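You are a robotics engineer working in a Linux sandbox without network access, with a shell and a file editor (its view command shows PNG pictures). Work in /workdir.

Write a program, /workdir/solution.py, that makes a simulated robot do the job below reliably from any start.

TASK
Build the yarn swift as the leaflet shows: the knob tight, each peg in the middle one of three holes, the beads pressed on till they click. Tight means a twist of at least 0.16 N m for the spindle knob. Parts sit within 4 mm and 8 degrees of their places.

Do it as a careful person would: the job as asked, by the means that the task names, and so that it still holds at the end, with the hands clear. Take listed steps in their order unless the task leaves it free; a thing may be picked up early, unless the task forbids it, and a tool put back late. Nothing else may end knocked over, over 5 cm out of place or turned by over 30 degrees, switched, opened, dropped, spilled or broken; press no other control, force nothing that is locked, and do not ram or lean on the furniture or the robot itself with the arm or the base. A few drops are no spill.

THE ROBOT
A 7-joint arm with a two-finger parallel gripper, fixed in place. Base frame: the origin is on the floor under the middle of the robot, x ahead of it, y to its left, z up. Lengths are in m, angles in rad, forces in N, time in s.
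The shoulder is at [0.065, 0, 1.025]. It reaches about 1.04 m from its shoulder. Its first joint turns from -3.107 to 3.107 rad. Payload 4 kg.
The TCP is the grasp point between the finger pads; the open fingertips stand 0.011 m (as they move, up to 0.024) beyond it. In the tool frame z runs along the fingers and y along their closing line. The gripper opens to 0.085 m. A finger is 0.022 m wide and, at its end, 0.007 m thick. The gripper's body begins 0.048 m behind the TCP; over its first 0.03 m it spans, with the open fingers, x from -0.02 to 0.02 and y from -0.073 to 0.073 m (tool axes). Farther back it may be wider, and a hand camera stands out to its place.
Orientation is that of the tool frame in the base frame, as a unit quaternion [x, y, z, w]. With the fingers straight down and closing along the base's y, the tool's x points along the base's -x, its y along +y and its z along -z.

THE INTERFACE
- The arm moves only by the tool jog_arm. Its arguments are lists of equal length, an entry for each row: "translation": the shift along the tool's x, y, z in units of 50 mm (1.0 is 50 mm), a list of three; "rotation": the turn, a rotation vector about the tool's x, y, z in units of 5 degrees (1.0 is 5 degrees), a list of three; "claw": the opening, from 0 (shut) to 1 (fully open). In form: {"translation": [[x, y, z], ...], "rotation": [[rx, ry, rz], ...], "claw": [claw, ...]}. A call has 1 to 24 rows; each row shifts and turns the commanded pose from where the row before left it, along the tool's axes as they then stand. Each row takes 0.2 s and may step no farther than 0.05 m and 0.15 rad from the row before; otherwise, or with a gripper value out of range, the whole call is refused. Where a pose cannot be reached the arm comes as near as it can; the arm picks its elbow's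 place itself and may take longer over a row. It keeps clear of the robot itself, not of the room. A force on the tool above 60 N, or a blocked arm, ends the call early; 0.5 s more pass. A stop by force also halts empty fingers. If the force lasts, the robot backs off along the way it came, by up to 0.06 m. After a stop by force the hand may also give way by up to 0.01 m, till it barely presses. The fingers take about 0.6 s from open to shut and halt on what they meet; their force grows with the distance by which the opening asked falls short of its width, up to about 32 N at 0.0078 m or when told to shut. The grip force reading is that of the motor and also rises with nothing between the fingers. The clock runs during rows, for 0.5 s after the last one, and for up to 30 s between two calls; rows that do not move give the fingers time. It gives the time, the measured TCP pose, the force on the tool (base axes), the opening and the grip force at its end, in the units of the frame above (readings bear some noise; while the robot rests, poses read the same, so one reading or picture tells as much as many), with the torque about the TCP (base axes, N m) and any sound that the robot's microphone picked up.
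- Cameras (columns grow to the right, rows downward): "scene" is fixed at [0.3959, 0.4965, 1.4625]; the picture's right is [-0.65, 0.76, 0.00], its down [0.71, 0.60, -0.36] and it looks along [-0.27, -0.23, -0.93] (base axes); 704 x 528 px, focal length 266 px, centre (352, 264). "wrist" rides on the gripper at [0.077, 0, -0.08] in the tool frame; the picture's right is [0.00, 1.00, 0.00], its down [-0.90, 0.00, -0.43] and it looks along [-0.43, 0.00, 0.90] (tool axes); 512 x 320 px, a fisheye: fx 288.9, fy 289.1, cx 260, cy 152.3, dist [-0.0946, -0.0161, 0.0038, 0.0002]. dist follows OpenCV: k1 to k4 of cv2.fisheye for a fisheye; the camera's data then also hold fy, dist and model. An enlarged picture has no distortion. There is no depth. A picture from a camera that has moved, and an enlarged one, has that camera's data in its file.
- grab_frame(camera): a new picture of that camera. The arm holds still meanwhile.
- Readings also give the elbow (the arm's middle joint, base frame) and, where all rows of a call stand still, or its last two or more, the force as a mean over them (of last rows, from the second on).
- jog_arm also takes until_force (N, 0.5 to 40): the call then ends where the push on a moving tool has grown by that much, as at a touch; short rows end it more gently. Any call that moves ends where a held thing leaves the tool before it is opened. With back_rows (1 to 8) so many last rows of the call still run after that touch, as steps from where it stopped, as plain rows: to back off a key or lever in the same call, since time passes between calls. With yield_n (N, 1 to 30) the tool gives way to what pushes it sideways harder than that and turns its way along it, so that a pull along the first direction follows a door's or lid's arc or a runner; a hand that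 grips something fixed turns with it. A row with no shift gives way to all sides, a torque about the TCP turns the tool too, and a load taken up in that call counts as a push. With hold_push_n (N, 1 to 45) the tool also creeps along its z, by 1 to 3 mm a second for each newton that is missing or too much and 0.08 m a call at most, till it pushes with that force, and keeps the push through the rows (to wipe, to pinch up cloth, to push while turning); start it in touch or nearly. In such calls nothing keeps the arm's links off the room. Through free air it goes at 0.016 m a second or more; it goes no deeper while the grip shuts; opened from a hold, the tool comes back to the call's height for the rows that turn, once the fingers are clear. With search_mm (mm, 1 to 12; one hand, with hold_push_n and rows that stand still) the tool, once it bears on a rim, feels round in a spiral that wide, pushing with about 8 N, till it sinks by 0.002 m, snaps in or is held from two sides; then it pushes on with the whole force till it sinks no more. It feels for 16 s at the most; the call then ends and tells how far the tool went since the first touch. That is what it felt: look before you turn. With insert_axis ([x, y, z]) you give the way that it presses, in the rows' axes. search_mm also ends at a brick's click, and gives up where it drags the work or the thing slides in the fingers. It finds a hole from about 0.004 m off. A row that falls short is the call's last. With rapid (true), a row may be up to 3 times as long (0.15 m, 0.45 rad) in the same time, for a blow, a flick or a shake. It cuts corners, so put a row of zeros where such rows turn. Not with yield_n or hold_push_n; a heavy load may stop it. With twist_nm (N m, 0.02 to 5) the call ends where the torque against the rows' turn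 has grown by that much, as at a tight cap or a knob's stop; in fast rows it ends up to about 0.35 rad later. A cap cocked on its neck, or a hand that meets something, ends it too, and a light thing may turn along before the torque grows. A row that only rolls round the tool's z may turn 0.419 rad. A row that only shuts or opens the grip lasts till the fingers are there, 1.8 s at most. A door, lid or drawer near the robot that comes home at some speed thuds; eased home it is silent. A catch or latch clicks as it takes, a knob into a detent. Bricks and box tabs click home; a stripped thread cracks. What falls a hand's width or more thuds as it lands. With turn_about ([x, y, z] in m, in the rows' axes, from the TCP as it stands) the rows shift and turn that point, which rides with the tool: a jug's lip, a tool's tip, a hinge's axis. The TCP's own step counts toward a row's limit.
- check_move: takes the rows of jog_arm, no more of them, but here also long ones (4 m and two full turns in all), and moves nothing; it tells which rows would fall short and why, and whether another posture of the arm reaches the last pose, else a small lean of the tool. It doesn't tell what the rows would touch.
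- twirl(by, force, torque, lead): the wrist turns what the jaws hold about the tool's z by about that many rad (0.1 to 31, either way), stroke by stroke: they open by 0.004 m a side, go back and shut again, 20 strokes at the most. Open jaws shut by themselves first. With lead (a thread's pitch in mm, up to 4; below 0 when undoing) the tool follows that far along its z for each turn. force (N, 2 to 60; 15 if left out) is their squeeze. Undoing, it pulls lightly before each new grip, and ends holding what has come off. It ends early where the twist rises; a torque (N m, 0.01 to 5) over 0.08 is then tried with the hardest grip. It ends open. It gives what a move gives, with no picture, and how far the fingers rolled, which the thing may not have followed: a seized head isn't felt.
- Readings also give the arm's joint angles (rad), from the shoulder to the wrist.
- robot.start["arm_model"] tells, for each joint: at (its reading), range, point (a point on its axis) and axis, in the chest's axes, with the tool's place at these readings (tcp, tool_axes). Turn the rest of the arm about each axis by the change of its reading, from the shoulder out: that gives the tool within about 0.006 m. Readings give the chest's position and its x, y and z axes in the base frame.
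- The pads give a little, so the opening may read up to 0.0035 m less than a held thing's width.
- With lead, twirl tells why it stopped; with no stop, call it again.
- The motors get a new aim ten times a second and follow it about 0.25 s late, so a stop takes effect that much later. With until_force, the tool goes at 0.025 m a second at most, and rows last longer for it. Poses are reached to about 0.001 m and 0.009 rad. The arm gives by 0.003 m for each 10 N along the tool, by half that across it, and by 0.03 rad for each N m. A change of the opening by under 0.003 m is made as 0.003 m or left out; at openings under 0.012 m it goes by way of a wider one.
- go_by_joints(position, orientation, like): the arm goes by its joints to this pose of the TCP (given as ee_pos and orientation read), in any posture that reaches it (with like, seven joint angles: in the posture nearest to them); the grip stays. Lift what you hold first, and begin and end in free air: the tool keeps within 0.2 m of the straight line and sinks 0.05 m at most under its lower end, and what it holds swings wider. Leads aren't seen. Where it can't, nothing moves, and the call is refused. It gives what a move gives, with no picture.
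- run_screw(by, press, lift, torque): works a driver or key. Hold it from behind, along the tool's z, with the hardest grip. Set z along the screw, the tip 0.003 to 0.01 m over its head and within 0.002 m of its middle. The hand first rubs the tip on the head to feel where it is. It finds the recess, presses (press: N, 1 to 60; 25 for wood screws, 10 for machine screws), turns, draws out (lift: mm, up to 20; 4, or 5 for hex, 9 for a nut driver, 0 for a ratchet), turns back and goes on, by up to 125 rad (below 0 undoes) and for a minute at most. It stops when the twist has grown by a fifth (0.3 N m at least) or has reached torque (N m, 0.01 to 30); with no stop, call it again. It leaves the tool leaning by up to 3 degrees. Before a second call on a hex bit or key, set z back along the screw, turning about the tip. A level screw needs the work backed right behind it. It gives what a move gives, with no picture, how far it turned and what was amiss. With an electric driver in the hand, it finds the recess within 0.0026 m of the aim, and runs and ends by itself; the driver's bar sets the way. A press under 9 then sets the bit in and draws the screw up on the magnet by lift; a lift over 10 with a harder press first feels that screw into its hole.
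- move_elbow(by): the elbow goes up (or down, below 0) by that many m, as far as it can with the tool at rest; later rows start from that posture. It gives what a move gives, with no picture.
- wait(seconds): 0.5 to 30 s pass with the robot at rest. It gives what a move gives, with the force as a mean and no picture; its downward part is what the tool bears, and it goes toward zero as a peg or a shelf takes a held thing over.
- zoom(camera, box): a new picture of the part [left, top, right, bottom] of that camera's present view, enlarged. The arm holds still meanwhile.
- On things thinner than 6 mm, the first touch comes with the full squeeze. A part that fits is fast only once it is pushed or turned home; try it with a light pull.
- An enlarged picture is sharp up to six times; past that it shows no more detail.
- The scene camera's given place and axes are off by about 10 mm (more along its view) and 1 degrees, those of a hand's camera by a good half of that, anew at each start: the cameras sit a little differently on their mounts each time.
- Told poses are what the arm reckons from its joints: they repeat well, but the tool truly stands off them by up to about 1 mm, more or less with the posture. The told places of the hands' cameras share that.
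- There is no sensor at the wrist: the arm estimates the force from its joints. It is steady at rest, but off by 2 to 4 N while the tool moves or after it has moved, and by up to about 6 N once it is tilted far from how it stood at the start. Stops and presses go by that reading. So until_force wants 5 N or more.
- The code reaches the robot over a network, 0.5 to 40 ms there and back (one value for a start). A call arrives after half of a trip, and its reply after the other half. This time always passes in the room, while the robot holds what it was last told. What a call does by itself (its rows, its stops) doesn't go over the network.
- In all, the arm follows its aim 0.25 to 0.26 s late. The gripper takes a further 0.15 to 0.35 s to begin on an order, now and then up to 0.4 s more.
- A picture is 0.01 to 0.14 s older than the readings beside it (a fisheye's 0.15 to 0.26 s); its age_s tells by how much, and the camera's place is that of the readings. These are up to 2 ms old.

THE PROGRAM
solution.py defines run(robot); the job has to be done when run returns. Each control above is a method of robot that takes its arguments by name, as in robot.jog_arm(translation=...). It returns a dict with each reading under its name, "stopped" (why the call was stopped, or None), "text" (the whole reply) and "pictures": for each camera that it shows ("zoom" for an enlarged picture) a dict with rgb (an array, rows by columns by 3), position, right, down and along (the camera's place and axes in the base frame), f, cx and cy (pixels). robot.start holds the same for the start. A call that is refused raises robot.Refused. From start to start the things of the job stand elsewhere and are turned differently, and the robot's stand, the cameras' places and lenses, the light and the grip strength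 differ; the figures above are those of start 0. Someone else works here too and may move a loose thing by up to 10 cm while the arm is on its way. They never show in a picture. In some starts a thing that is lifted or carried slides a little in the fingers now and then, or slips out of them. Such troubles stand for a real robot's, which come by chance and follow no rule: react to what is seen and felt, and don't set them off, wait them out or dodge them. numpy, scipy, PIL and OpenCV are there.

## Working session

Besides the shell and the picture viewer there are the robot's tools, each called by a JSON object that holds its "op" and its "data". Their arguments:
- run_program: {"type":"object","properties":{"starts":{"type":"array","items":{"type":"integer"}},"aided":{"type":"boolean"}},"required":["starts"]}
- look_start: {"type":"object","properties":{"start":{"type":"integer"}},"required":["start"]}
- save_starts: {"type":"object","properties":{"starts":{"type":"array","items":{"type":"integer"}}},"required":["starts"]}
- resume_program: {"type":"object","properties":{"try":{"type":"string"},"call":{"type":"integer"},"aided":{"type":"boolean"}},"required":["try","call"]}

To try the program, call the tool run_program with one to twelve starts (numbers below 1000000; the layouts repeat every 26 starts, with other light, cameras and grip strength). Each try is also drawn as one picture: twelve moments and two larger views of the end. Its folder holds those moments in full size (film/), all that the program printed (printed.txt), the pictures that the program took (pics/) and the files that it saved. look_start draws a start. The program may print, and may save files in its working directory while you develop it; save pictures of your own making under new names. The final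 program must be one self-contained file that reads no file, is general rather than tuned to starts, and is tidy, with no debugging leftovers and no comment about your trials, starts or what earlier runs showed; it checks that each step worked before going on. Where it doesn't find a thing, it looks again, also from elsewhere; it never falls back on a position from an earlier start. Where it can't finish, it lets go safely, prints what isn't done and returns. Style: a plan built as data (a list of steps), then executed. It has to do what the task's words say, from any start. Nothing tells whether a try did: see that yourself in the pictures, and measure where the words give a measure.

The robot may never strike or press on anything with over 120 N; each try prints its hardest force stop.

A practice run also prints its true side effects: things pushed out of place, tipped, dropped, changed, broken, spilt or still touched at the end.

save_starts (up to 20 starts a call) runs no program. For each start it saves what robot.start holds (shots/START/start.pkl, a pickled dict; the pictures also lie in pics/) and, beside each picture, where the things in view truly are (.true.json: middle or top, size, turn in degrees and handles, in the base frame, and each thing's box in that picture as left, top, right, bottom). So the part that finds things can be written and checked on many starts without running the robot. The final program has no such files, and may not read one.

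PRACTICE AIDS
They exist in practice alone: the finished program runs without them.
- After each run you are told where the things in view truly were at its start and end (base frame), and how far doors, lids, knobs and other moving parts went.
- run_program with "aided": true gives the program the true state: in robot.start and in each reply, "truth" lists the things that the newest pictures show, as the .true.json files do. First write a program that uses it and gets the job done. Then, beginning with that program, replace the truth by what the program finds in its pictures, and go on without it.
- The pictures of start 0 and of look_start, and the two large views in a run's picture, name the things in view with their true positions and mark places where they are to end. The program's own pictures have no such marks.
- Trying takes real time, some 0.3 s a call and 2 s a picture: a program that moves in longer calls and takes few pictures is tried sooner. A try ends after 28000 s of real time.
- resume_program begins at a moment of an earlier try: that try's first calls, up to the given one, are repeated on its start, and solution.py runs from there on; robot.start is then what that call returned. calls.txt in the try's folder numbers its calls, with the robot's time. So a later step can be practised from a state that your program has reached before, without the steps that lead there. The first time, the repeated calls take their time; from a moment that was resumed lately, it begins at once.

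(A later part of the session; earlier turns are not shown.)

```bash
cd /workdir && ls . dev runs shots && cat dev/p1.py
```

```text
.:
dev
pics
runs
shots
solution.py
start0
tmp

dev:
base0.py
base1.py
dbg.py
e1.py
e2.py
e3.py
e4.py
e5.py
e6.py
mont.py
p1.py
p2.py
p3.py
t1.py
t2.py
t3.py
t4.py
t5.py
t6.py
vis0.py

runs:
002_start1
003_start1
004_start0
005_start0
006_start0
007_start0
008_start0
009_start0

shots:
0
1
10
11
12
2
3
4
5
6
7
8
9
"""Builds the yarn swift: finds the parts with the hand camera and fits them in the leaflet's order."""
from dataclasses import dataclass, field, replace
from typing import Callable

import cv2
import numpy as np
from scipy.optimize import least_squares
from scipy.spatial.transform import Rotation

MM = 1e-3
DEG = np.pi / 180
UP = np.array([0.0, 0.0, 1.0])
TABLE = 0.74


class Trouble(Exception):
    """A step can't be finished."""


# ---------------------------------------------------------------- geometry

def wrap(angle, period=2 * np.pi):
    return (angle + period / 2) % period - period / 2


def heading(angle):
    """Level unit vectors at these angles from the x axis."""
    angle = np.asarray(angle, float)
    return np.stack([np.cos(angle), np.sin(angle), np.zeros_like(angle)], -1)


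def turn(vector):
    return Rotation.from_rotvec(vector).as_matrix()


def turn_between(a, b):
    """The rotation vector from axes a to axes b, given in a."""
    return Rotation.from_matrix(a.T @ b).as_rotvec()


def norm(v):
    return np.linalg.norm(v, axis=-1)


def flat(v):
    return np.asarray(v) * (1, 1, 0)


def at_height(p, z):
    return np.array([p[0], p[1], z])


@dataclass(frozen=True)
class Pose:
    p: np.ndarray
    R: np.ndarray = field(default_factory=lambda: np.eye(3))

    def __matmul__(self, other):
        return Pose(self.out(other.p), self.R @ other.R)

    def __add__(self, shift):
        return Pose(self.p + shift, self.R)

    def inverse(self):
        return Pose(-self.p @ self.R, self.R.T)

    def out(self, points):
        return np.asarray(points) @ self.R.T + self.p

    def into(self, points):
        return (points - self.p) @ self.R

    @property
    def yaw(self):
        return np.arctan2(self.R[1, 0], self.R[0, 0])

    @property
    def tilt(self):
        return np.arccos(np.clip(self.R[2, 2], -1, 1))


def upright(p, yaw=0.0):
    return Pose(np.asarray(p, float), turn(yaw * UP))


@dataclass(frozen=True)
class Solid:
    """A box, or with round=True a cylinder about z of radius half[0]."""
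    pose: Pose
    half: np.ndarray
    round: bool = False

    def distance(self, points):
        q = np.abs(self.pose.into(points))
        if self.round:
            q = np.stack([np.hypot(q[..., 0], q[..., 1]), q[..., 2]], -1) - self.half[::2]
        else:
            q = q - self.half
        return norm(np.maximum(q, 0)) + np.minimum(q.max(-1), 0)


def cylinder(radius, low, high):
    return Solid(Pose(UP * (low + high) / 2 * MM), np.array([radius, radius, (high - low) / 2]) * MM, True)


def block(x0, x1, width, low, high):
    return Solid(Pose(np.array([x0 + x1, 0, low + high]) / 2 * MM), np.array([x1 - x0, width, high - low]) / 2 * MM)


def distance_to(solids, points):
    nearest = np.full(points.shape[:-1], np.inf)
    for solid in solids:
        nearest = np.minimum(nearest, solid.distance(points))
    return nearest


# ---------------------------------------------------------------- the parts
# A part's frame has its origin in the middle of its underside. Sizes are in mm here. An outline is a
# list of edges, each a row of points with a row of tangents, as seen from an eye in the part's frame.

def circle(radius, z, x=0.0, n=48):
    out = heading(np.arange(n) * 2 * np.pi / n)
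    return radius * out + (x, 0, z), np.cross(UP, out)


def near_arc(radius, z, eye, n=16):
    half = 0.85 * np.arccos(min(1.0, radius / max(norm(eye[:2]), 1e-6)))
    out = heading(np.arctan2(eye[1], eye[0]) + np.linspace(-half, half, n if half > 0.3 else 0))
    return radius * out + z * UP, np.cross(UP, out)


def segment(a, b, n):
    a, b = np.array(a, float), np.array(b, float)
    return a + (np.arange(n)[:, None] + 0.5) / n * (b - a), np.tile((b - a) / norm(b - a), (n, 1))


def flanks(radius, low, high, eye, n=12):
    away = norm(eye[:2])
    if away < 1.6 * radius:
        return []
    sides = radius * heading(np.arctan2(eye[1], eye[0]) + np.array([-1, 1]) * np.arccos(radius / away))
    return [segment(side + low * UP, side + high * UP, n) for side in sides]


def decagon(radius, z):
    corners = radius * heading(np.arange(11) * np.pi / 5) + z * UP
    return [segment(0.9 * a + 0.1 * b, 0.1 * a + 0.9 * b, 5) for a, b in zip(corners, corners[1:])]


def dome(radius, z, eye, n=48):
    """The contour of a ball, where it lies on the ball's upper half."""
    sight = eye - z * UP
    away = norm(sight)
    axes = np.linalg.svd(sight[None])[2]
    out = heading(np.arange(n) * 2 * np.pi / n) @ axes[[1, 2, 0]]
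    points = sight * (radius / away) ** 2 + out * radius * np.sqrt(1 - (radius / away) ** 2)
    upper = points[:, 2] > -1.0
    return points[upper] + z * UP, np.cross(sight / away, out)[upper]


def ring_outline(height, *radii):
    return lambda eye: [circle(r, height, n=48 if r > 10 else 32) for r in radii]


def base_outline(eye):
    return [circle(75.3, 5.5, n=72), circle(66, 15.5, n=72), circle(20.8, 40.6), circle(2, 108, n=20),
            *flanks(4.7, 46, 92, eye)]


def arm_outline(notched_top):
    def outline(eye):
        edges = [circle(5.2, 11 if notched_top else 22, n=32)]
        for end in (-1, 1):
            edges += [circle(5.25, 22, x=end * x, n=32) for x in (100, 140, 180)]
            edges += [segment((end * 18, y, 22), (end * 198, y, 22), 45) for y in (-15, 15)]
            edges += [segment((end * x, -13, 22), (end * x, 13, 22), 8) for x in (200, 15.4)[:1 + notched_top]]
        return edges
    return outline


def knob_outline(eye):
    return decagon(14.05, 18) + decagon(17, 14)


def peg_outline(eye):
    far_side = -flat(eye)
    return [circle(2.8, 101, n=24), near_arc(4, 99.5, far_side), near_arc(6.95, 89, far_side, 24),
            near_arc(6.95, 16, eye, 20), *flanks(6.95, 20, 86, eye, 16)]


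def bead_outline(eye):
    return [dome(10.95, 9.5, eye), near_arc(10.95, 0, eye, 20)]


def rack_outline(eye):
    corners = 45 * np.array([[1, 1, 0], [-1, 1, 0], [-1, -1, 0], [1, -1, 0], [1, 1, 0]]) + 21 * UP
    return [segment(a, b, 20) for a, b in zip(corners, corners[1:])]


@dataclass(frozen=True, eq=False)
class Kind:
    name: str
    outline: Callable
    solids: tuple
    width: float            # between the fingers
    height: float
    colour: str
    face: tuple             # radius and height (mm) at which the colour shows
    period: float = 0.0     # the turn after which it looks the same; 0 if it is round


def ring(name, colour, height, face, *radii):
    return Kind(name, ring_outline(height, *radii), (cylinder(radii[0], 0, height),),
                2 * radii[0] * MM, height * MM, colour, (face, height))


BASE = Kind("base", base_outline, (cylinder(75, 0, 5.5), cylinder(66, 0, 15.5), cylinder(20.8, 0, 40.6),
                                   cylinder(4.7, 0, 94), cylinder(2, 0, 108)), 41.6 * MM, 108 * MM, "wood", (45, 17))
BEARING = ring("ball bearing", "dark", 11, 12.7, 20, 16.3, 9, 5.1)
WASHER = ring("thrust washer", "white", 9, 15, 25, 5.1)
COLLAR = ring("brass collar", "brass", 12, 12, 17.9, 5.1)
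DISC = ring("yarn rest disc", "teal", 10, 16, 23.9, 7.5)
PALE_ARM = Kind("pale arm", arm_outline(True), (block(-200, -15.4, 30, 0, 22), block(15.4, 200, 30, 0, 22),
                                                block(-16, 16, 30, 0, 11)), 30 * MM, 22 * MM, "wood", (11, 22), np.pi)
DARK_ARM = Kind("dark arm", arm_outline(False), (block(-200, 200, 30, 0, 22),),
                30 * MM, 22 * MM, "brown", (11, 22), np.pi)
KNOB = Kind("spindle knob", knob_outline, (cylinder(16, 0, 14), cylinder(13, 0, 18)),
            32.3 * MM, 18 * MM, "dark", (8, 18), np.pi / 5)
PEG = Kind("yarn peg", peg_outline, (cylinder(5, 0, 16), cylinder(6.9, 16, 89), cylinder(3, 89, 101)),
           14 * MM, 101 * MM, "wood", (1.5, 101))
BEAD = Kind("peg bead", bead_outline, (cylinder(10.9, 0, 10), cylinder(6, 0, 18)), 22 * MM, 20 * MM, "red", (7, 17))
RACK = Kind("peg rack", rack_outline, (block(-45, 45, 90, 0, 21),), 90 * MM, 21 * MM, "white", (12, 21), np.pi / 2)


@dataclass(eq=False)
class Thing:
    kind: Kind
    pose: Pose
    fitted: bool = False

    def solids(self):
        return [replace(s, pose=self.pose @ s.pose) for s in self.kind.solids]

    @property
    def top(self):
        return self.pose.out(self.kind.height * UP)
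```

```bash
cd /workdir && cat dev/p2.py dev/p3.py dev/dbg.py
```

```text
# ---------------------------------------------------------------- pictures

def sample(image, pixels):
    pixels = np.asarray(pixels, np.float32)
    return cv2.remap(image, pixels[..., 0], pixels[..., 1], cv2.INTER_LINEAR, borderMode=cv2.BORDER_CONSTANT)


def told_pose(picture):
    axes = np.column_stack([picture["right"], picture["down"], picture["along"]])
    return Pose(np.array(picture["position"], float), Rotation.from_matrix(axes).as_matrix())


def project(lens, points):
    """Pixels of points that are given in the camera's frame."""
    x, y, z = np.moveaxis(points, -1, 0)
    if lens.get("model") == "fisheye":
        r = np.hypot(x, y) + 1e-12
        t = np.minimum(np.arctan2(r, z), 1.4)
        scale = t * np.polyval([*lens["dist"][::-1], 1], t * t) / r
    else:
        scale = 1 / np.maximum(z, 1e-4)
    return np.stack([lens["cx"] + lens["f"] * scale * x, lens["cy"] + lens.get("fy", lens["f"]) * scale * y], -1)


@dataclass(frozen=True)
class Match:
    pose: Pose
    quality: float      # the share of the visible outline that lies on an edge of the picture
    count: int          # the visible points of the outline


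class View:
    """A picture, with the means to lay a part's outline on its edges."""

    def __init__(self, picture, camera, fingers=np.zeros((0, 4))):
        self.picture, self.camera, self.fingers = picture, camera, fingers
        self.rgb = np.ascontiguousarray(picture["rgb"])
        self.slopes = {}

    def pixels(self, points):
        return project(self.picture, self.camera.into(points))

    def slope(self, blur):
        """The picture's gradients along columns and rows, and the size of their noise."""
        if blur not in self.slopes:
            image = cv2.GaussianBlur(16 * np.sqrt(self.rgb.astype(np.float32)), (0, 0), blur)
            gx, gy = (cv2.Sobel(image, -1, *d) * blur / 8 for d in ((1, 0), (0, 1)))
            self.slopes[blur] = gx, gy, float(np.median(norm(gx[::4, ::4])))
        return self.slopes[blur]

    def shows(self, points, own=(), others=()):
        """Which points are in the picture and not behind the fingers or these solids."""
        uv = self.pixels(points)
        seen = np.all((uv > 3) & (uv < np.array(self.rgb.shape[1::-1]) - 4), -1)
        rays = self.camera.p - points
        length = norm(rays)
        rays = rays / length[:, None]
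        to_ball = self.fingers[:, :3] - points[:, None]
        along = np.clip(np.einsum("nkj,nj->nk", to_ball, rays), 0, length[:, None])
        seen &= np.all(norm(to_ball - along[..., None] * rays[:, None]) > self.fingers[:, 3], 1)
        middle = points.mean(0) if len(points) else self.camera.p
        others = [s for s in others if s.distance(middle) < 0.3]
        steps = np.minimum(np.arange(0, 0.16, 0.003), length[seen, None])
        path = points[seen, None] + steps[..., None] * rays[seen, None]
        seen[seen] = (distance_to(own, path).min(1) > -0.6 * MM) & (distance_to(others, path).min(1) > 1.5 * MM)
        return seen

    def outline(self, kind, pose, others=()):
        """The visible points of a part's outline and their tangents, in the part's frame."""
        edges = kind.outline(pose.into(self.camera.p) / MM)
        points, tangents = np.vstack([e[0] for e in edges]) * MM, np.vstack([e[1] for e in edges])
        seen = self.shows(pose.out(points), Thing(kind, pose).solids(), others)
        return points[seen], tangents[seen]

    def normals(self, pose, points, tangents):
        uv = self.pixels(pose.out(points))
        along = self.pixels(pose.out(points + 1e-4 * tangents)) - uv
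        return uv, along[:, ::-1] * (1, -1) / (norm(along)[:, None] + 1e-12)

    def crossing(self, pixels, normals, blur):
        """The gradient's size across and along an edge with these normals."""
        gx, gy, _ = self.slope(blur)
        a, b = sample(gx, pixels), sample(gy, pixels)
        nx, ny = normals[..., :1], normals[..., 1:]
        return norm(a * nx + b * ny), norm(a * ny - b * nx)

    def slide(self, pose, points, tangents, reach):
        """The level shift, up to reach, that lays the outline best on edges, and its score."""
        uv, normals = self.normals(pose, points, tangents)
        middle = pose.out(points).mean(0)
        per_metre = (self.pixels(middle + MM * np.eye(3)[:2]) - self.pixels(middle)) / MM
        pixel = 1 / norm(per_metre).max()
        blur = float(np.clip(round(reach / pixel / 20), 1.5, 5))
        steps = np.arange(-int(reach / pixel / blur), int(reach / pixel / blur) + 1) * pixel * blur
        shifts = np.stack(np.meshgrid(steps, steps), -1).reshape(-1, 2)
        shifts = shifts[norm(shifts) <= reach]
        scores = []
        for some in np.array_split(shifts, len(shifts) // 2000 + 1):
            across, along = self.crossing(uv + (some @ per_metre)[:, None], normals[None], blur)
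            scores.append(np.tanh((across - along) / 10).mean(1))
        scores = np.concatenate(scores)
        return np.append(shifts[scores.argmax()], 0), scores.max()

    def edges_near(self, uv, normals, width):
        """For each outline pixel, the nearest clear edge within width, and whether there is one."""
        offsets = np.arange(-width - 0.5, width + 0.6, 0.5)
        across, along = self.crossing(uv[:, None] + offsets[:, None] * normals[:, None], normals[:, None], 1.0)
        inner = across[:, 1:-1]
        peaks = (inner >= across[:, :-2]) & (inner > across[:, 2:]) & (inner > 1.5 * along[:, 1:-1])
        peaks &= inner > max(1.5, 3.5 * self.slope(1.0)[2])
        best = (peaks * np.sqrt(inner) * np.exp(-(offsets[1:-1] / width) ** 2)).argmax(1)
        rows = np.arange(len(uv))
        a, b, c = (across[rows, best + k] for k in range(3))
        found = peaks[rows, best]
        offset = offsets[best + 1] + found * 0.25 * (a - c) / np.minimum(a - 2 * b + c, -1e-6)
        return uv + offset[:, None] * normals, found

    def match(self, kind, pose, reach, others=(), give=(5, 5, 0, 0, 0, 0), yaws=(0,), axes=np.eye(3)):
        """Fits a part near pose. give: how far it may shift (mm) and turn (degrees) along these axes."""
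        best = (-np.inf, pose)
        for yaw in yaws:
            start = Pose(pose.p, pose.R @ turn(yaw * UP))
            points, tangents = self.outline(kind, start, others)
            if len(points) >= 16:
                shift, score = self.slide(start, points, tangents, reach)
                best = max(best, (score, start + shift), key=lambda b: b[0])
        start = best[1]
        points, tangents = self.outline(kind, start, others)
        if len(points) < 16:
            return Match(pose, 0.0, 0)
        spread = np.array(give) * np.repeat([MM, DEG], 3)
        free = np.diag(spread)[spread > 0]
        pivot = start.out(points).mean(0)

        def moved(x):
            change = x @ free
            rotation = turn(axes @ change[3:])
            return Pose(pivot + rotation @ (start.p - pivot) + axes @ change[:3], rotation @ start.R)

        x = np.zeros(len(free))
        for width in (5, 3.5, 2.5, 2):
            uv, normals = self.normals(moved(x), points, tangents)
            edges, found = self.edges_near(uv, normals, width)

            def misses(x):
                return ((self.pixels(moved(x).out(points[found])) - edges[found]) * normals[found]).sum(1)

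            x = least_squares(lambda x: np.append(misses(x), 0.5 * x), x, loss="soft_l1" if width > 4 else "cauchy",
                              f_scale=0.7, xtol=1e-4, ftol=1e-4).x
        return Match(moved(x), float((np.abs(misses(x)) < 1.2).sum() / len(points)), len(points))


# ---------------------------------------------------------------- the hand

SHOULDER = np.array([0.06, 0.0, 1.025])
WRIST_TO_TCP = 0.3095
WRIST_REACH = (0.29, 0.712)     # from the shoulder, short of the folded and the stretched arm
FULL_OPENING = 0.085
PAD_HALF_WIDTH = 0.011


def attitude(yaw, lean):
    """Tool axes with the camera on the side yaw and the fingers leaning out that way."""
    out = heading(yaw)
    x = np.cos(lean) * out + np.sin(lean) * UP
    z = np.sin(lean) * out - np.cos(lean) * UP
    return np.column_stack([x, np.cross(z, x), z])


def yaw_and_lean(axes):
    return np.arctan2(axes[0, 1], -axes[1, 1]), np.arctan2(axes[2, 0], -axes[2, 2])


def bearing(p):
    return np.arctan2(p[1] - SHOULDER[1], p[0] - SHOULDER[0])


def radius(p):
    return norm(flat(p - SHOULDER))


def overreach(tool):
    """How far the wrist would lie outside its working range."""
    stretch = norm(tool.p - WRIST_TO_TCP * tool.R[:, 2] - SHOULDER)
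    return max(0.0, stretch - WRIST_REACH[1], WRIST_REACH[0] - stretch)


def fingertip(opening):
    """How far the fingertips stand beyond the TCP; the fingers swing on parallel links."""
    return np.sqrt(0.05715 ** 2 - (0.0366 - (FULL_OPENING - opening) / 2) ** 2) - 0.0331


def finger_balls(opening):
    """Balls (x, y, z, radius) that cover the fingers, in the tool's frame."""
    tip, y = fingertip(opening), opening / 2
    balls = [(x, y + 0.0036, tip - back, 0.0045) for x in (-0.0075, 0, 0.0075) for back in np.arange(4, 40, 6) * MM]
    for x in (-0.006, 0.006):
        balls += [(x, y + 0.011, tip - 0.026, 0.008), (x, y + 0.014, tip - 0.038, 0.011),
                  (x, y + 0.02, tip - 0.052, 0.013), (x, 0.039 + y / 2, -0.052, 0.015), (x, 0.052, -0.072, 0.016)]
    balls = np.array(balls)
    return np.vstack([balls, balls * (1, -1, 1, 1)])


BODY_BALLS = np.array([(0, y, -0.066, 0.021) for y in (-0.03, -0.01, 0.01, 0.03)]
                      + [(0, 0, -back, 0.046) for back in np.arange(0.115, 0.33, 0.03)]
                      + [(0.08, 0, -0.095, 0.028), (0.055, 0, -0.115, 0.025), (0.06, 0, -0.16, 0.04)])


class Hand:
    """Moves the tool and keeps its latest readings."""

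    def __init__(self, robot):
        self.robot = robot
        self.opening = FULL_OPENING
        self.note(robot.start)

    def note(self, reply):
        self.reply = reply
        self.pose = Pose(np.array(reply["ee_pos"], float), Rotation.from_quat(reply["orientation"]).as_matrix())
        self.joints = np.array(reply["joint angles"], float)
        self.force = np.array(reply["ft_force"], float)
        self.width = reply["width"]
        return not reply["stopped"]

    def follow(self, path, still=0, **guard):
        """Runs through these poses, a row each. False if the move was stopped."""
        steps = [a.inverse() @ b for a, b in zip([self.pose, *path], path)]
        steps += [Pose(np.zeros(3))] * still
        for first in range(0, len(steps), 24):
            rows = steps[first:first + 24]
            if not self.note(self.robot.jog_arm(
                    translation=[(s.p / 0.05).tolist() for s in rows],
                    rotation=[(turn_between(np.eye(3), s.R) / (5 * DEG)).tolist() for s in rows],
                    claw=[float(self.opening / FULL_OPENING)] * len(rows), **guard)):
                return False
        return True

    def line(self, goal, step=0.03, **options):
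        shift, rotation = goal.p - self.pose.p, turn_between(self.pose.R, goal.R)
        count = int(np.ceil(max(norm(shift) / step, norm(rotation) / 0.12, 1)))
        return self.follow([Pose(self.pose.p + k * shift, self.pose.R @ turn(k * rotation))
                            for k in np.arange(1, count + 1) / count], **options)

    def shift(self, by, step=0.03, **options):
        return self.line(self.pose + by, step, **options)

    def arc_to(self, goal):
        """The poses of a swing round the shoulder to goal that keeps the last joint in its range."""
        def polar(tool, twist):
            yaw, lean = yaw_and_lean(tool.R)
            angle = bearing(tool.p)
            return np.array([radius(tool.p), angle, tool.p[2], twist + wrap(yaw - angle - twist), lean])

        start = polar(self.pose, self.joints[6])
        change = polar(goal, 0.0) - start
        length = norm(change[:3] * (1, max(start[0], start[0] + change[0]), 1))
        count = int(np.ceil(max(length / 0.04, np.hypot(change[1] + change[3], change[4]) / 0.12, 1)))
        return [Pose(at_height(SHOULDER + r * heading(angle), z), attitude(angle + twist, lean))
                for r, angle, z, twist, lean in start + np.arange(1, count + 1)[:, None] / count * change]

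    def settle(self, goal, point=np.zeros(3), within=0.45 * MM):
        """Brings a point that rides with the tool to where goal puts it, as nearly as the joints allow."""
        for attempt in range(6):
            miss = goal.out(point) - self.pose.out(point)
            askew = norm(turn_between(self.pose.R, goal.R))
            if norm(flat(miss)) < within + attempt * 0.05 * MM and abs(miss[2]) < 1.5 * MM and askew < 0.013:
                return True
            target = goal if askew > 0.01 else self.pose + miss * (0.7 if norm(miss) < 1.5 * MM else 1)
            if not self.line(target, 0.01, still=2):
                return False
        return True

    def set_opening(self, opening):
        self.opening = float(np.clip(opening, 0, FULL_OPENING))
        self.follow([], still=1)

    def rest(self):
        self.note(self.robot.wait(seconds=0.5))


class Eye:
    """Takes pictures with the hand camera, whose true seat on the hand is found by calibration."""

    def __init__(self, hand):
        self.hand = hand
        self.lens = hand.robot.start["pictures"]["wrist"]
        self.seat = hand.pose.inverse() @ told_pose(self.lens)
        self.correction = Pose(np.zeros(3))
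        self.bias = np.zeros(3)

    def camera(self, picture):
        return told_pose(picture) @ self.correction + self.bias

    def look(self, points, margin=0.01):
        """An enlarged picture of these points and what lies within margin of them."""
        self.hand.rest()
        around = (np.reshape(points, (-1, 1, 3)) + margin * heading(np.arange(8) * np.pi / 4)).reshape(-1, 3)
        uv = project(self.lens, (self.hand.pose @ self.seat @ self.correction).into(around))
        size = np.array(self.lens["rgb"].shape[1::-1], float)
        low, high = np.clip(uv.min(0), 0, size), np.clip(uv.max(0), 0, size)
        half = np.clip((high - low).max() / 2, 40, size[1] / 2)
        middle = np.clip((low + high) / 2, half, size - half)
        box = [*(middle - half).tolist(), *(middle + half).tolist()]
        picture = self.hand.robot.zoom(camera="wrist", box=box)["pictures"]["zoom"]
        balls = np.vstack([finger_balls(self.hand.width), BODY_BALLS[:4]])
        balls[:, :3] = self.hand.pose.out(balls[:, :3])
        return View(picture, self.camera(picture), balls)



# ---- dev only
import pickle as _pk, os as _os
np.set_printoptions(precision=2, suppress=True, linewidth=170)
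_LOG = {'n': 0, 'verbose': False}
_m = View.match
def _match(self, kind, pose, reach, others=(), give=(5,5,0,0,0,0), yaws=(0,), axes=np.eye(3)):
    r = _m(self, kind, pose, reach, others, give, yaws, axes)
    if not hasattr(self, 'no'):
        _LOG['n'] += 1; self.no = _LOG['n']; self.calls = []; self.over = self.rgb.copy()
    pl = lambda q: (q.p, q.R)
    self.calls.append(dict(kind=kind.name, pose=pl(pose), reach=reach, others=[(pl(s.pose), s.half, s.round) for s in others], give=give, yaws=yaws, axes=axes, out=pl(r.pose), q=r.quality))
    if _LOG.get('save', True):
        P, _ = self.outline(kind, r.pose, others)
        for u in (self.pixels(r.pose.out(P)) if len(P) else []):
            cv2.circle(self.over, tuple(np.round(u).astype(int).tolist()), 1, (255, 0, 255) if r.quality > .5 else (255, 255, 0), -1)
        im = self.over.copy(); cv2.putText(im, str(self.no), (4, 20), 0, .7, (0, 255, 0), 2)
        cv2.imwrite('v%03d.jpg' % self.no, im[..., ::-1])
        _pk.dump(dict(picture={k: v for k, v in self.picture.items() if k != 'rgb'}, png=cv2.imencode('.png', self.rgb)[1], camera=pl(self.camera), fingers=self.fingers, calls=self.calls), open('v%03d.pkl' % self.no, 'wb'))
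    if not _LOG.get('quiet'):
        print('   v%d %s q%.2f n%d at' % (self.no, kind.name, r.quality, r.count), (r.pose.p - TABLE*UP) / MM, 'd', (r.pose.p - pose.p) / MM, 'rot', Rotation.from_matrix(r.pose.R @ pose.R.T).as_rotvec() / DEG)
    return r
View.match = _match
_n = Hand.note
def _note(self, reply):
    ok = _n(self, reply)
    extra = {k: v for k, v in reply.items() if k not in ('truth','pictures','text','stopped','time_s','ee_pos','orientation','ft_force','moment','width','grip_force','joint angles','elbow','chest position','chest axes','arm_model','mean force','stops so far') and not k.startswith(('joints allow','stopped in','taken'))}
    if _LOG['verbose'] or not ok or extra:
        print('   t%.1f' % reply['time_s'], (self.pose.p - TABLE*UP) / MM, 'F', self.force, 'M', reply['moment'], 'w%.1f' % (self.width / MM), (reply['stopped'] or '')[:70], extra or '')
    return ok
Hand.note = _note
def tru(robot, name, r=None):
    return [t for t in (r or robot.start)['truth'] if t['name'] == name]
def report(robot, *names):
    T = robot.grab_frame(camera='scene')['truth']
    for t in T:
        if t['name'] in names: print('   TRUE', t['name'], t['centre'], t['foot_top_z'], 'yaw', t['yaw'], 'tilt', t['tilt'])
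```

```bash
cd /workdir && cat dev/e4.py dev/e5.py dev/e6.py
```

```text
def grasp_pose(kind, pose, yaw, lean, along=0.0):
    R = attitude(yaw, lean); tip = fingertip(kind.width)
    corner = np.array([-PAD_HALF_WIDTH, 0, tip])
    inset = min(PAD_HALF_WIDTH, 0.002 / max(np.tan(lean), 1e-3))
    return Pose(pose.p + 0.0015 * UP + (along - inset) * heading(yaw) - R @ corner, R)
def travel(h, goal, z=0.93):
    if h.pose.p[2] < z - .005: h.line(Pose(at_height(h.pose.p, z), h.pose.R))
    h.follow(h.arc_to(Pose(at_height(goal.p, max(z, goal.p[2])), goal.R))); h.line(goal)
def run(robot):
    h = Hand(robot); e = Eye(h)
    m = np.array([-0.67,0.06,-3.53,7.09,-0.21,4.41]) / 1e3; e.correction = Pose(m[:3], turn(m[3:])); e.bias = np.array([.5,.7,.4]) * MM
    def T(n, k):
        t = tru(robot, n)[0]; return Thing(k, upright(at_height(t['centre'], TABLE), t['yaw'] * DEG))
    base = T('swift base', BASE); done = []; az = bearing(base.pose.p)
    for n, k, seat, lean, along, pyaw in (('ball bearing', BEARING, 40.5, 25, 0, 0), ('thrust washer', WASHER, 51.5, 25, 0, 0), ('pale arm', PALE_ARM, 60.5, 10, 0, -45), ('dark arm', DARK_ARM, 60.5, 10, -.03, 45), ('brass collar', COLLAR, 82.5, 25, 0, 0)):
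        print('==', n); t = T(n, k); lean *= DEG
        yaw = bearing(t.pose.p)
        if k.period: yaw += wrap(t.pose.yaw - yaw, np.pi)
        if k is COLLAR: yaw += -.3
        h.opening = k.width + .014
        travel(h, grasp_pose(k, t.pose, yaw, lean, along) + .06 * UP)
        t.pose = e.look(t.top, .05).match(k, t.pose, .008, give=(5,5,0,0,0,5*bool(k.period))).pose
        if k.period: yaw += wrap(t.pose.yaw - yaw, np.pi)
        g = grasp_pose(k, t.pose, yaw, lean, along)
        h.settle(g + .015 * UP); h.line(g, .004, until_force=8); h.settle(g); h.set_opening(0)
        hold = h.pose.inverse() @ upright(t.pose.p, yaw); print('width', h.width, 'F', h.force)
        h.shift(.03 * UP, .01)
        goal = upright(at_height(base.pose.p, TABLE + .108), az + pyaw * DEG)
        if k is DARK_ARM: goal = upright(goal.p, done[-1].pose.yaw + np.pi / 2)
        side = -.05 * goal.R[:, 0] if not k.period else .04 * goal.R[:, 1]
        travel(h, (goal + (.02 * UP + side)) @ hold.inverse(), .9)
        v = e.look([base.pose.p, (h.pose @ hold).p], .08)
        cur = h.pose @ hold
        cur = v.match(k, cur, .006, give=(5,2,3,1,5,2*bool(k.period)), axes=cur.R).pose; hold = h.pose.inverse() @ cur
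        oth = Thing(k, cur).solids() + [s for d in done for s in d.solids()]
        base.pose = v.match(BASE, base.pose, .008, oth).pose
        if k is DARK_ARM:
            done[-1].pose = v.match(PALE_ARM, done[-1].pose, .003, Thing(k, cur).solids(), give=(2,2,0,0,0,5)).pose
            goal = upright(goal.p, done[-1].pose.yaw + np.pi / 2)
        goal = Pose(at_height(base.pose.p, TABLE + .111), goal.R)
        h.settle(goal @ hold.inverse(), hold.p)
        z = 111
        while z > seat - 1:
            z = max(z - 8, seat - 1)
            ok = h.line(Pose(at_height(goal.p, TABLE + z * MM), goal.R) @ hold.inverse(), .002, until_force=8)
            print('  z', ((h.pose @ hold).p - base.pose.p) / MM, 'F', h.force, 'M', h.reply['moment'], 'ok', ok)
            if not ok: break
        h.set_opening(k.width + .012); h.shift(.03 * UP, .01); h.line(h.pose + (.04 * UP - .02 * goal.R[:, 0]))
        t.pose = Pose(at_height(goal.p, TABLE + seat * MM), goal.R)
        t.pose = e.look(t.top, .05).match(k, t.pose, .003, base.solids(), give=(3,3,5,0,0,5*bool(k.period))).pose; done.append(t)
        report(robot, n, 'swift base')
def grasp_pose(kind, pose, yaw, lean, along=0.0):
    R = attitude(yaw, lean); tip = fingertip(kind.width)
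    corner = np.array([-PAD_HALF_WIDTH, 0, tip])
    inset = min(PAD_HALF_WIDTH, 0.002 / max(np.tan(lean), 1e-3))
    return Pose(pose.p + 0.0015 * UP + (along - inset) * heading(yaw) - R @ corner, R)
def travel(h, goal, z=0.93):
    if h.pose.p[2] < z - .005: h.line(Pose(at_height(h.pose.p, z), h.pose.R))
    h.follow(h.arc_to(Pose(at_height(goal.p, max(z, goal.p[2])), goal.R))); h.line(goal)
def run(robot):
    h = Hand(robot) if 0 else None
    import types
    S = dict(robot.start); S['pictures'] = robot.grab_frame(camera='wrist')['pictures']; r = robot.wait(seconds=.5); S.update({k: v for k, v in r.items() if k != 'pictures'}); robot.start.update(S)
    h = Hand(robot); e = Eye(h)
    m = np.array([-0.67,0.06,-3.53,7.09,-0.21,4.41]) / 1e3; e.correction = Pose(m[:3], turn(m[3:])); e.bias = np.array([.5,.7,.4]) * MM
    base = Thing(BASE, upright([.3617,.5,TABLE])); az = bearing(base.pose.p)
    k = KNOB; t = Thing(k, upright([.485,.331,TABLE], -41*DEG)); lean = 0
    yaw = -54*DEG + np.pi/2; yaw += wrap(t.pose.yaw - yaw, k.period); h.opening = k.width + .014
    travel(h, grasp_pose(k, t.pose, yaw, lean) + .06 * UP)
    t.pose = e.look(t.top, .05).match(k, t.pose, .008, give=(5,5,0,0,0,10)).pose
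    yaw += wrap(t.pose.yaw - yaw, k.period)
    g = grasp_pose(k, t.pose, yaw, lean)
    h.line(g + .022 * UP, until_force=8); h.settle(g + .022 * UP); h.line(g, .004, until_force=8); h.settle(g); h.set_opening(0)
    hold = h.pose.inverse() @ upright(t.pose.p, yaw); print('width', h.width, 'F', h.force)
    h.shift(.03 * UP, .01)
    goal = upright(at_height(base.pose.p, TABLE + .108), az)
    travel(h, (goal + (.02 * UP - .04 * goal.R[:, 0])) @ hold.inverse(), .9)
    v = e.look([base.pose.p, (h.pose @ hold).p], .08)
    cur = h.pose @ hold
    cur = v.match(k, cur, .006, give=(5,2,3,1,5,2), axes=cur.R).pose; hold = h.pose.inverse() @ cur
    arms = [Thing(DARK_ARM, upright(base.pose.p + .062*UP, a*DEG)).solids()[0] for a in (169, 79)]
    base.pose = v.match(BASE, base.pose, .008, Thing(k, cur).solids() + arms).pose
    goal = Pose(at_height(base.pose.p, TABLE + .111), goal.R)
    h.settle(goal @ hold.inverse(), hold.p)
    _LOG['verbose'] = True
    h.shift(-.016 * UP, .001, until_force=6); print('knob z', ((h.pose @ hold).p - base.pose.p) / MM)
    for i in range(4):
        r = robot.twirl(by=20, force=15, torque=0.22, lead=1.0); h.note(r); print(r['text'].split('chest axes')[-1][60:])
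        report(robot, 'spindle knob', 'swift base', 'pale arm')
        if r['stopped']: break
def grasp_pose(kind, pose, yaw, lean, along=0.0):
    R = attitude(yaw, lean); tip = fingertip(kind.width)
    corner = np.array([-PAD_HALF_WIDTH, 0, tip])
    inset = min(PAD_HALF_WIDTH, 0.002 / max(np.tan(lean), 1e-3))
    return Pose(pose.p + 0.0015 * UP + (along - inset) * heading(yaw) - R @ corner, R)
def travel(h, goal, z=0.93):
    if h.pose.p[2] < z - .005: h.line(Pose(at_height(h.pose.p, z), h.pose.R))
    h.follow(h.arc_to(Pose(at_height(goal.p, max(z, goal.p[2])), goal.R))); h.line(goal)
def run(robot):
    S = dict(robot.start); S['pictures'] = robot.grab_frame(camera='wrist')['pictures']; r = robot.wait(seconds=.5); S.update({k: v for k, v in r.items() if k != 'pictures'}); robot.start.update(S)
    h = Hand(robot); e = Eye(h); h.opening = .05
    m = np.array([-0.67,0.06,-3.53,7.09,-0.21,4.41]) / 1e3; e.correction = Pose(m[:3], turn(m[3:])); e.bias = np.array([.5,.7,.4]) * MM
    knobpose = h.pose; h.shift(.06*UP)
    base = Thing(BASE, upright([.3617,.5,TABLE]))
    arm = Thing(DARK_ARM, upright(base.pose.p + .062*UP, -102*DEG))
    peg = None
    for k, at, lean in ((PEG, (.571,.198,.745), 20), (DISC, (.074,.616,.74), 30), (BEAD, (.205,.776,.74), 25)):
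        print('==', k.name); lean *= DEG
        t = Thing(k, upright(at)); yaw = bearing(t.pose.p); h.opening = k.width + .014
        def gp():
            if k is PEG:
                R = attitude(yaw, lean); return Pose(t.pose.p + .072*UP - R @ [0,0,fingertip(k.width)-.012], R)
            return grasp_pose(k, t.pose, yaw, lean)
        travel(h, gp() + .06 * UP, .96)
        t.pose = e.look([t.top, t.pose.p], .03).match(k, t.pose, .005).pose
        g = gp(); up = .045 if k is PEG else .022
        h.settle(g + up * UP); h.line(g, .004, until_force=8); h.settle(g); h.set_opening(0)
        hold = h.pose.inverse() @ upright(t.pose.p, yaw); print('width', h.width, 'F', h.force)
        h.shift(.02 * UP, .004); print('F', h.force)
        tgt = arm.pose.out([.14,0,.022]) if k is PEG else peg.top
        goal = upright(tgt, bearing(tgt))
        travel(h, (goal + (.02 * UP - (.035 + k.width/2) * goal.R[:, 0])) @ hold.inverse(), .97)
        cur = h.pose @ hold
        v = e.look([tgt, cur.p, cur.out(k.height*UP)], .045 if k is PEG else .03)
        cur = v.match(k, cur, .004, give=(5,2,3,1,5,0), axes=cur.R).pose; hold = h.pose.inverse() @ cur
        if k is PEG:
            arm.pose = v.match(DARK_ARM, arm.pose, .006, Thing(k, cur).solids(), give=(5,5,0,0,0,3)).pose; tgt = arm.pose.out([.14,0,.022])
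        else:
            peg.pose = v.match(PEG, peg.pose, .005, Thing(k, cur).solids(), give=(3,3,0,1,1,0)).pose; tgt = peg.top
        goal = Pose(tgt + .003*UP, goal.R)
        h.settle(goal @ hold.inverse(), hold.p)
        seat = {PEG: -16, DISC: -85, BEAD: -12}[k]; z = 3
        while z > seat - (8 if k is not DISC else 1):
            z = max(z - (12 if k is DISC else 2), seat - (8 if k is not DISC else 1))
            ok = h.shift(-(.002 if k is not DISC else .012) * UP, .002 if k is not DISC else .004, still=1) if k is not DISC else h.line(Pose(tgt + z*MM*UP, goal.R) @ hold.inverse(), .004, until_force=8)
            print('  z', z, ((h.pose @ hold).p - tgt) / MM, 'F', h.force, 'ok', ok)
            if not ok or h.force[2] > 25: break
        h.set_opening(k.width + .012); h.shift((.1 if k is DISC else .04) * UP, .01); h.line(h.pose + (.02 * UP - .02 * goal.R[:, 0]))
        t.pose = Pose(tgt + seat*MM*UP, goal.R)
        t.pose = e.look([t.top, t.pose.p], .03).match(k, t.pose, .004, give=(3,3,5,1,1,0)).pose
        if k is PEG: peg = t
        T = robot.grab_frame(camera='scene')['truth']
        for x in T:
            if x['centre'][2] > .8 and x['name'] in (k.name, 'dark arm') or x['name'] == 'swift base': print('   TRUE', x['name'], x['centre'], x['foot_top_z'], x['yaw'], x['tilt'])
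    h.opening = .05; travel(h, Pose(knobpose.p + .03*UP, attitude(yaw_and_lean(knobpose.R)[0], 0)), .97); h.line(knobpose, .005); h.settle(knobpose); h.set_opening(0)
    print('w', h.width)
    for i in range(16):
        h.note(robot.jog_arm(translation=[[0,0,0]]*2, rotation=[[0,0,.3 if i < 6 else 1.2], [0,0,0]], claw=[0,0])); print(i, 'yaw %.1f' % (yaw_and_lean(h.pose.R)[0]/DEG), h.reply['moment'], h.width)
    h.set_opening(.05); h.shift(.06*UP)
```

View /workdir/start0/pics/000_scene.png

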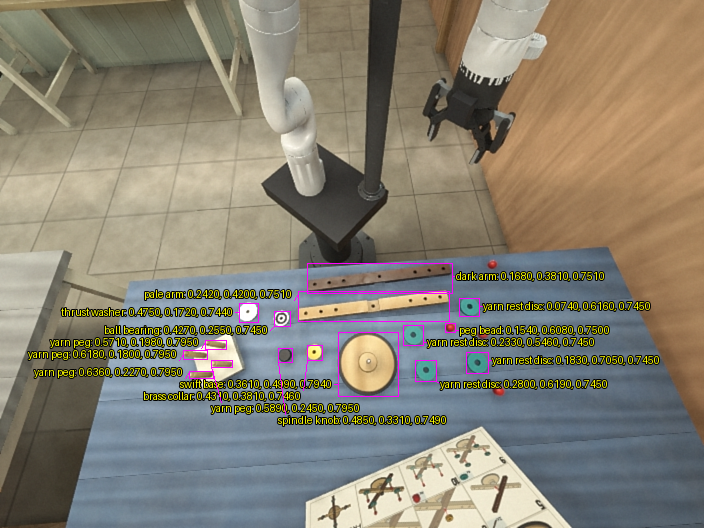

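```bash
cd /workdir && ls runs/009_start0 runs/009_start0/film runs/009_start0/pics | head -80; cat runs/009_start0/calls.txt | tail -90 | cut -c1-150; ls pics tmp shots/0 shots/0/pics; ls runs/00[2-6]*
```

```text
runs/009_start0:
calls.txt
film
film.png
pics
printed.txt
solution.py
v001.jpg
v001.pkl
v002.jpg
v002.pkl
v003.jpg
v003.pkl
v004.jpg
v004.pkl
v005.jpg
v005.pkl
v006.jpg
v006.pkl
v007.jpg
v007.pkl
v008.jpg
v008.pkl
v009.jpg
v009.pkl

runs/009_start0/film:
00_204s.png
01_215s.png
02_294s.png
03_354s.png
04_409s.png
05_409s.png
06_455s.png
07_459s.png
08_484s.png
09_501s.png
10_543s.png
11_569s.png

runs/009_start0/pics:
225_scene.json
225_scene.png
226_wrist.json
226_wrist.png
233_zoom.json
233_zoom.png
247_zoom.json
247_zoom.png
268_zoom.json
268_zoom.png
269_scene.json
269_scene.png
274_zoom.json
274_zoom.png
288_zoom.json
288_zoom.png
302_zoom.json
302_zoom.png
303_scene.json
303_scene.png
307_zoom.json
307_zoom.png
317_zoom.json
317_zoom.png
336_zoom.json
336_zoom.png
337_scene.json
337_scene.png
230 458.7 s grab_frame
231 460.0 s jog_arm
232 462.9 s jog_arm
233 464.4 s jog_arm
234 465.5 s wait
235 465.5 s zoom
236 467.3 s jog_arm
237 468.4 s jog_arm
238 469.5 s jog_arm
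239 471.2 s jog_arm
240 472.5 s jog_arm
241 473.6 s jog_arm
242 475.3 s jog_arm
243 477.0 s jog_arm
244 479.1 s jog_arm
245 481.9 s jog_arm
246 482.6 s jog_arm
247 483.7 s wait
248 483.7 s zoom
249 486.1 s jog_arm
250 487.2 s jog_arm
251 488.4 s jog_arm
252 489.7 s jog_arm
253 490.8 s jog_arm
254 492.1 s jog_arm
255 493.4 s jog_arm
256 494.6 s jog_arm
257 495.5 s jog_arm
258 496.6 s jog_arm
259 499.1 s jog_arm
260 499.8 s jog_arm
261 500.9 s wait
262 500.9 s zoom
263 501.0 s grab_frame
264 504.3 s jog_arm
265 505.8 s jog_arm
266 506.9 s wait
267 506.9 s zoom
268 508.7 s jog_arm
269 509.8 s jog_arm
270 511.5 s jog_arm
271 512.8 s jog_arm
272 514.6 s jog_arm
273 516.6 s jog_arm
274 520.0 s jog_arm
275 520.7 s jog_arm
276 521.7 s wait
277 521.7 s zoom
278 523.8 s jog_arm
279 524.9 s jog_arm
280 526.0 s jog_arm
281 527.1 s jog_arm
282 528.2 s jog_arm
283 529.4 s jog_arm
284 530.5 s jog_arm
285 531.6 s jog_arm
286 532.7 s jog_arm
287 533.8 s jog_arm
288 534.9 s jog_arm
289 536.0 s jog_arm
290 537.2 s jog_arm
291 539.5 s jog_arm
292 541.1 s jog_arm
293 541.8 s jog_arm
294 542.8 s wait
295 542.8 s zoom
296 542.9 s grab_frame
297 547.1 s jog_arm
298 548.2 s jog_arm
299 549.9 s jog_arm
300 551.0 s jog_arm
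301 552.2 s jog_arm
302 553.1 s jog_arm
303 554.0 s jog_arm
304 554.9 s jog_arm
305 555.8 s jog_arm
306 556.8 s jog_arm
307 557.7 s jog_arm
308 558.6 s jog_arm
309 559.5 s jog_arm
310 560.4 s jog_arm
311 561.4 s jog_arm
312 562.3 s jog_arm
313 563.2 s jog_arm
314 564.1 s jog_arm
315 565.0 s jog_arm
316 566.0 s jog_arm
317 566.9 s jog_arm
318 568.0 s jog_arm
319 569.1 s jog_arm
pics:

shots/0:
pics
start.pkl

shots/0/pics:
000_scene.json
000_scene.png
000_scene.true.json
000_wrist.json
000_wrist.png
000_wrist.true.json

tmp:
l1.png
l2.png
l3.png
l4.png
l5.png
l6.png
l7.png
m.png
m2.png
runs/002_start1:
pics

runs/003_start1:
calls.txt
film
film.png
pics
printed.txt
solution.py

runs/004_start0:
calls.txt
film
film.png
pics
printed.txt
shots.pkl
solution.py

runs/005_start0:
calls.txt
film
film.png
pics
printed.txt
shots.pkl
solution.py

runs/006_start0:
calls.txt
film
film.png
pics
printed.txt
shots.pkl
solution.py
```

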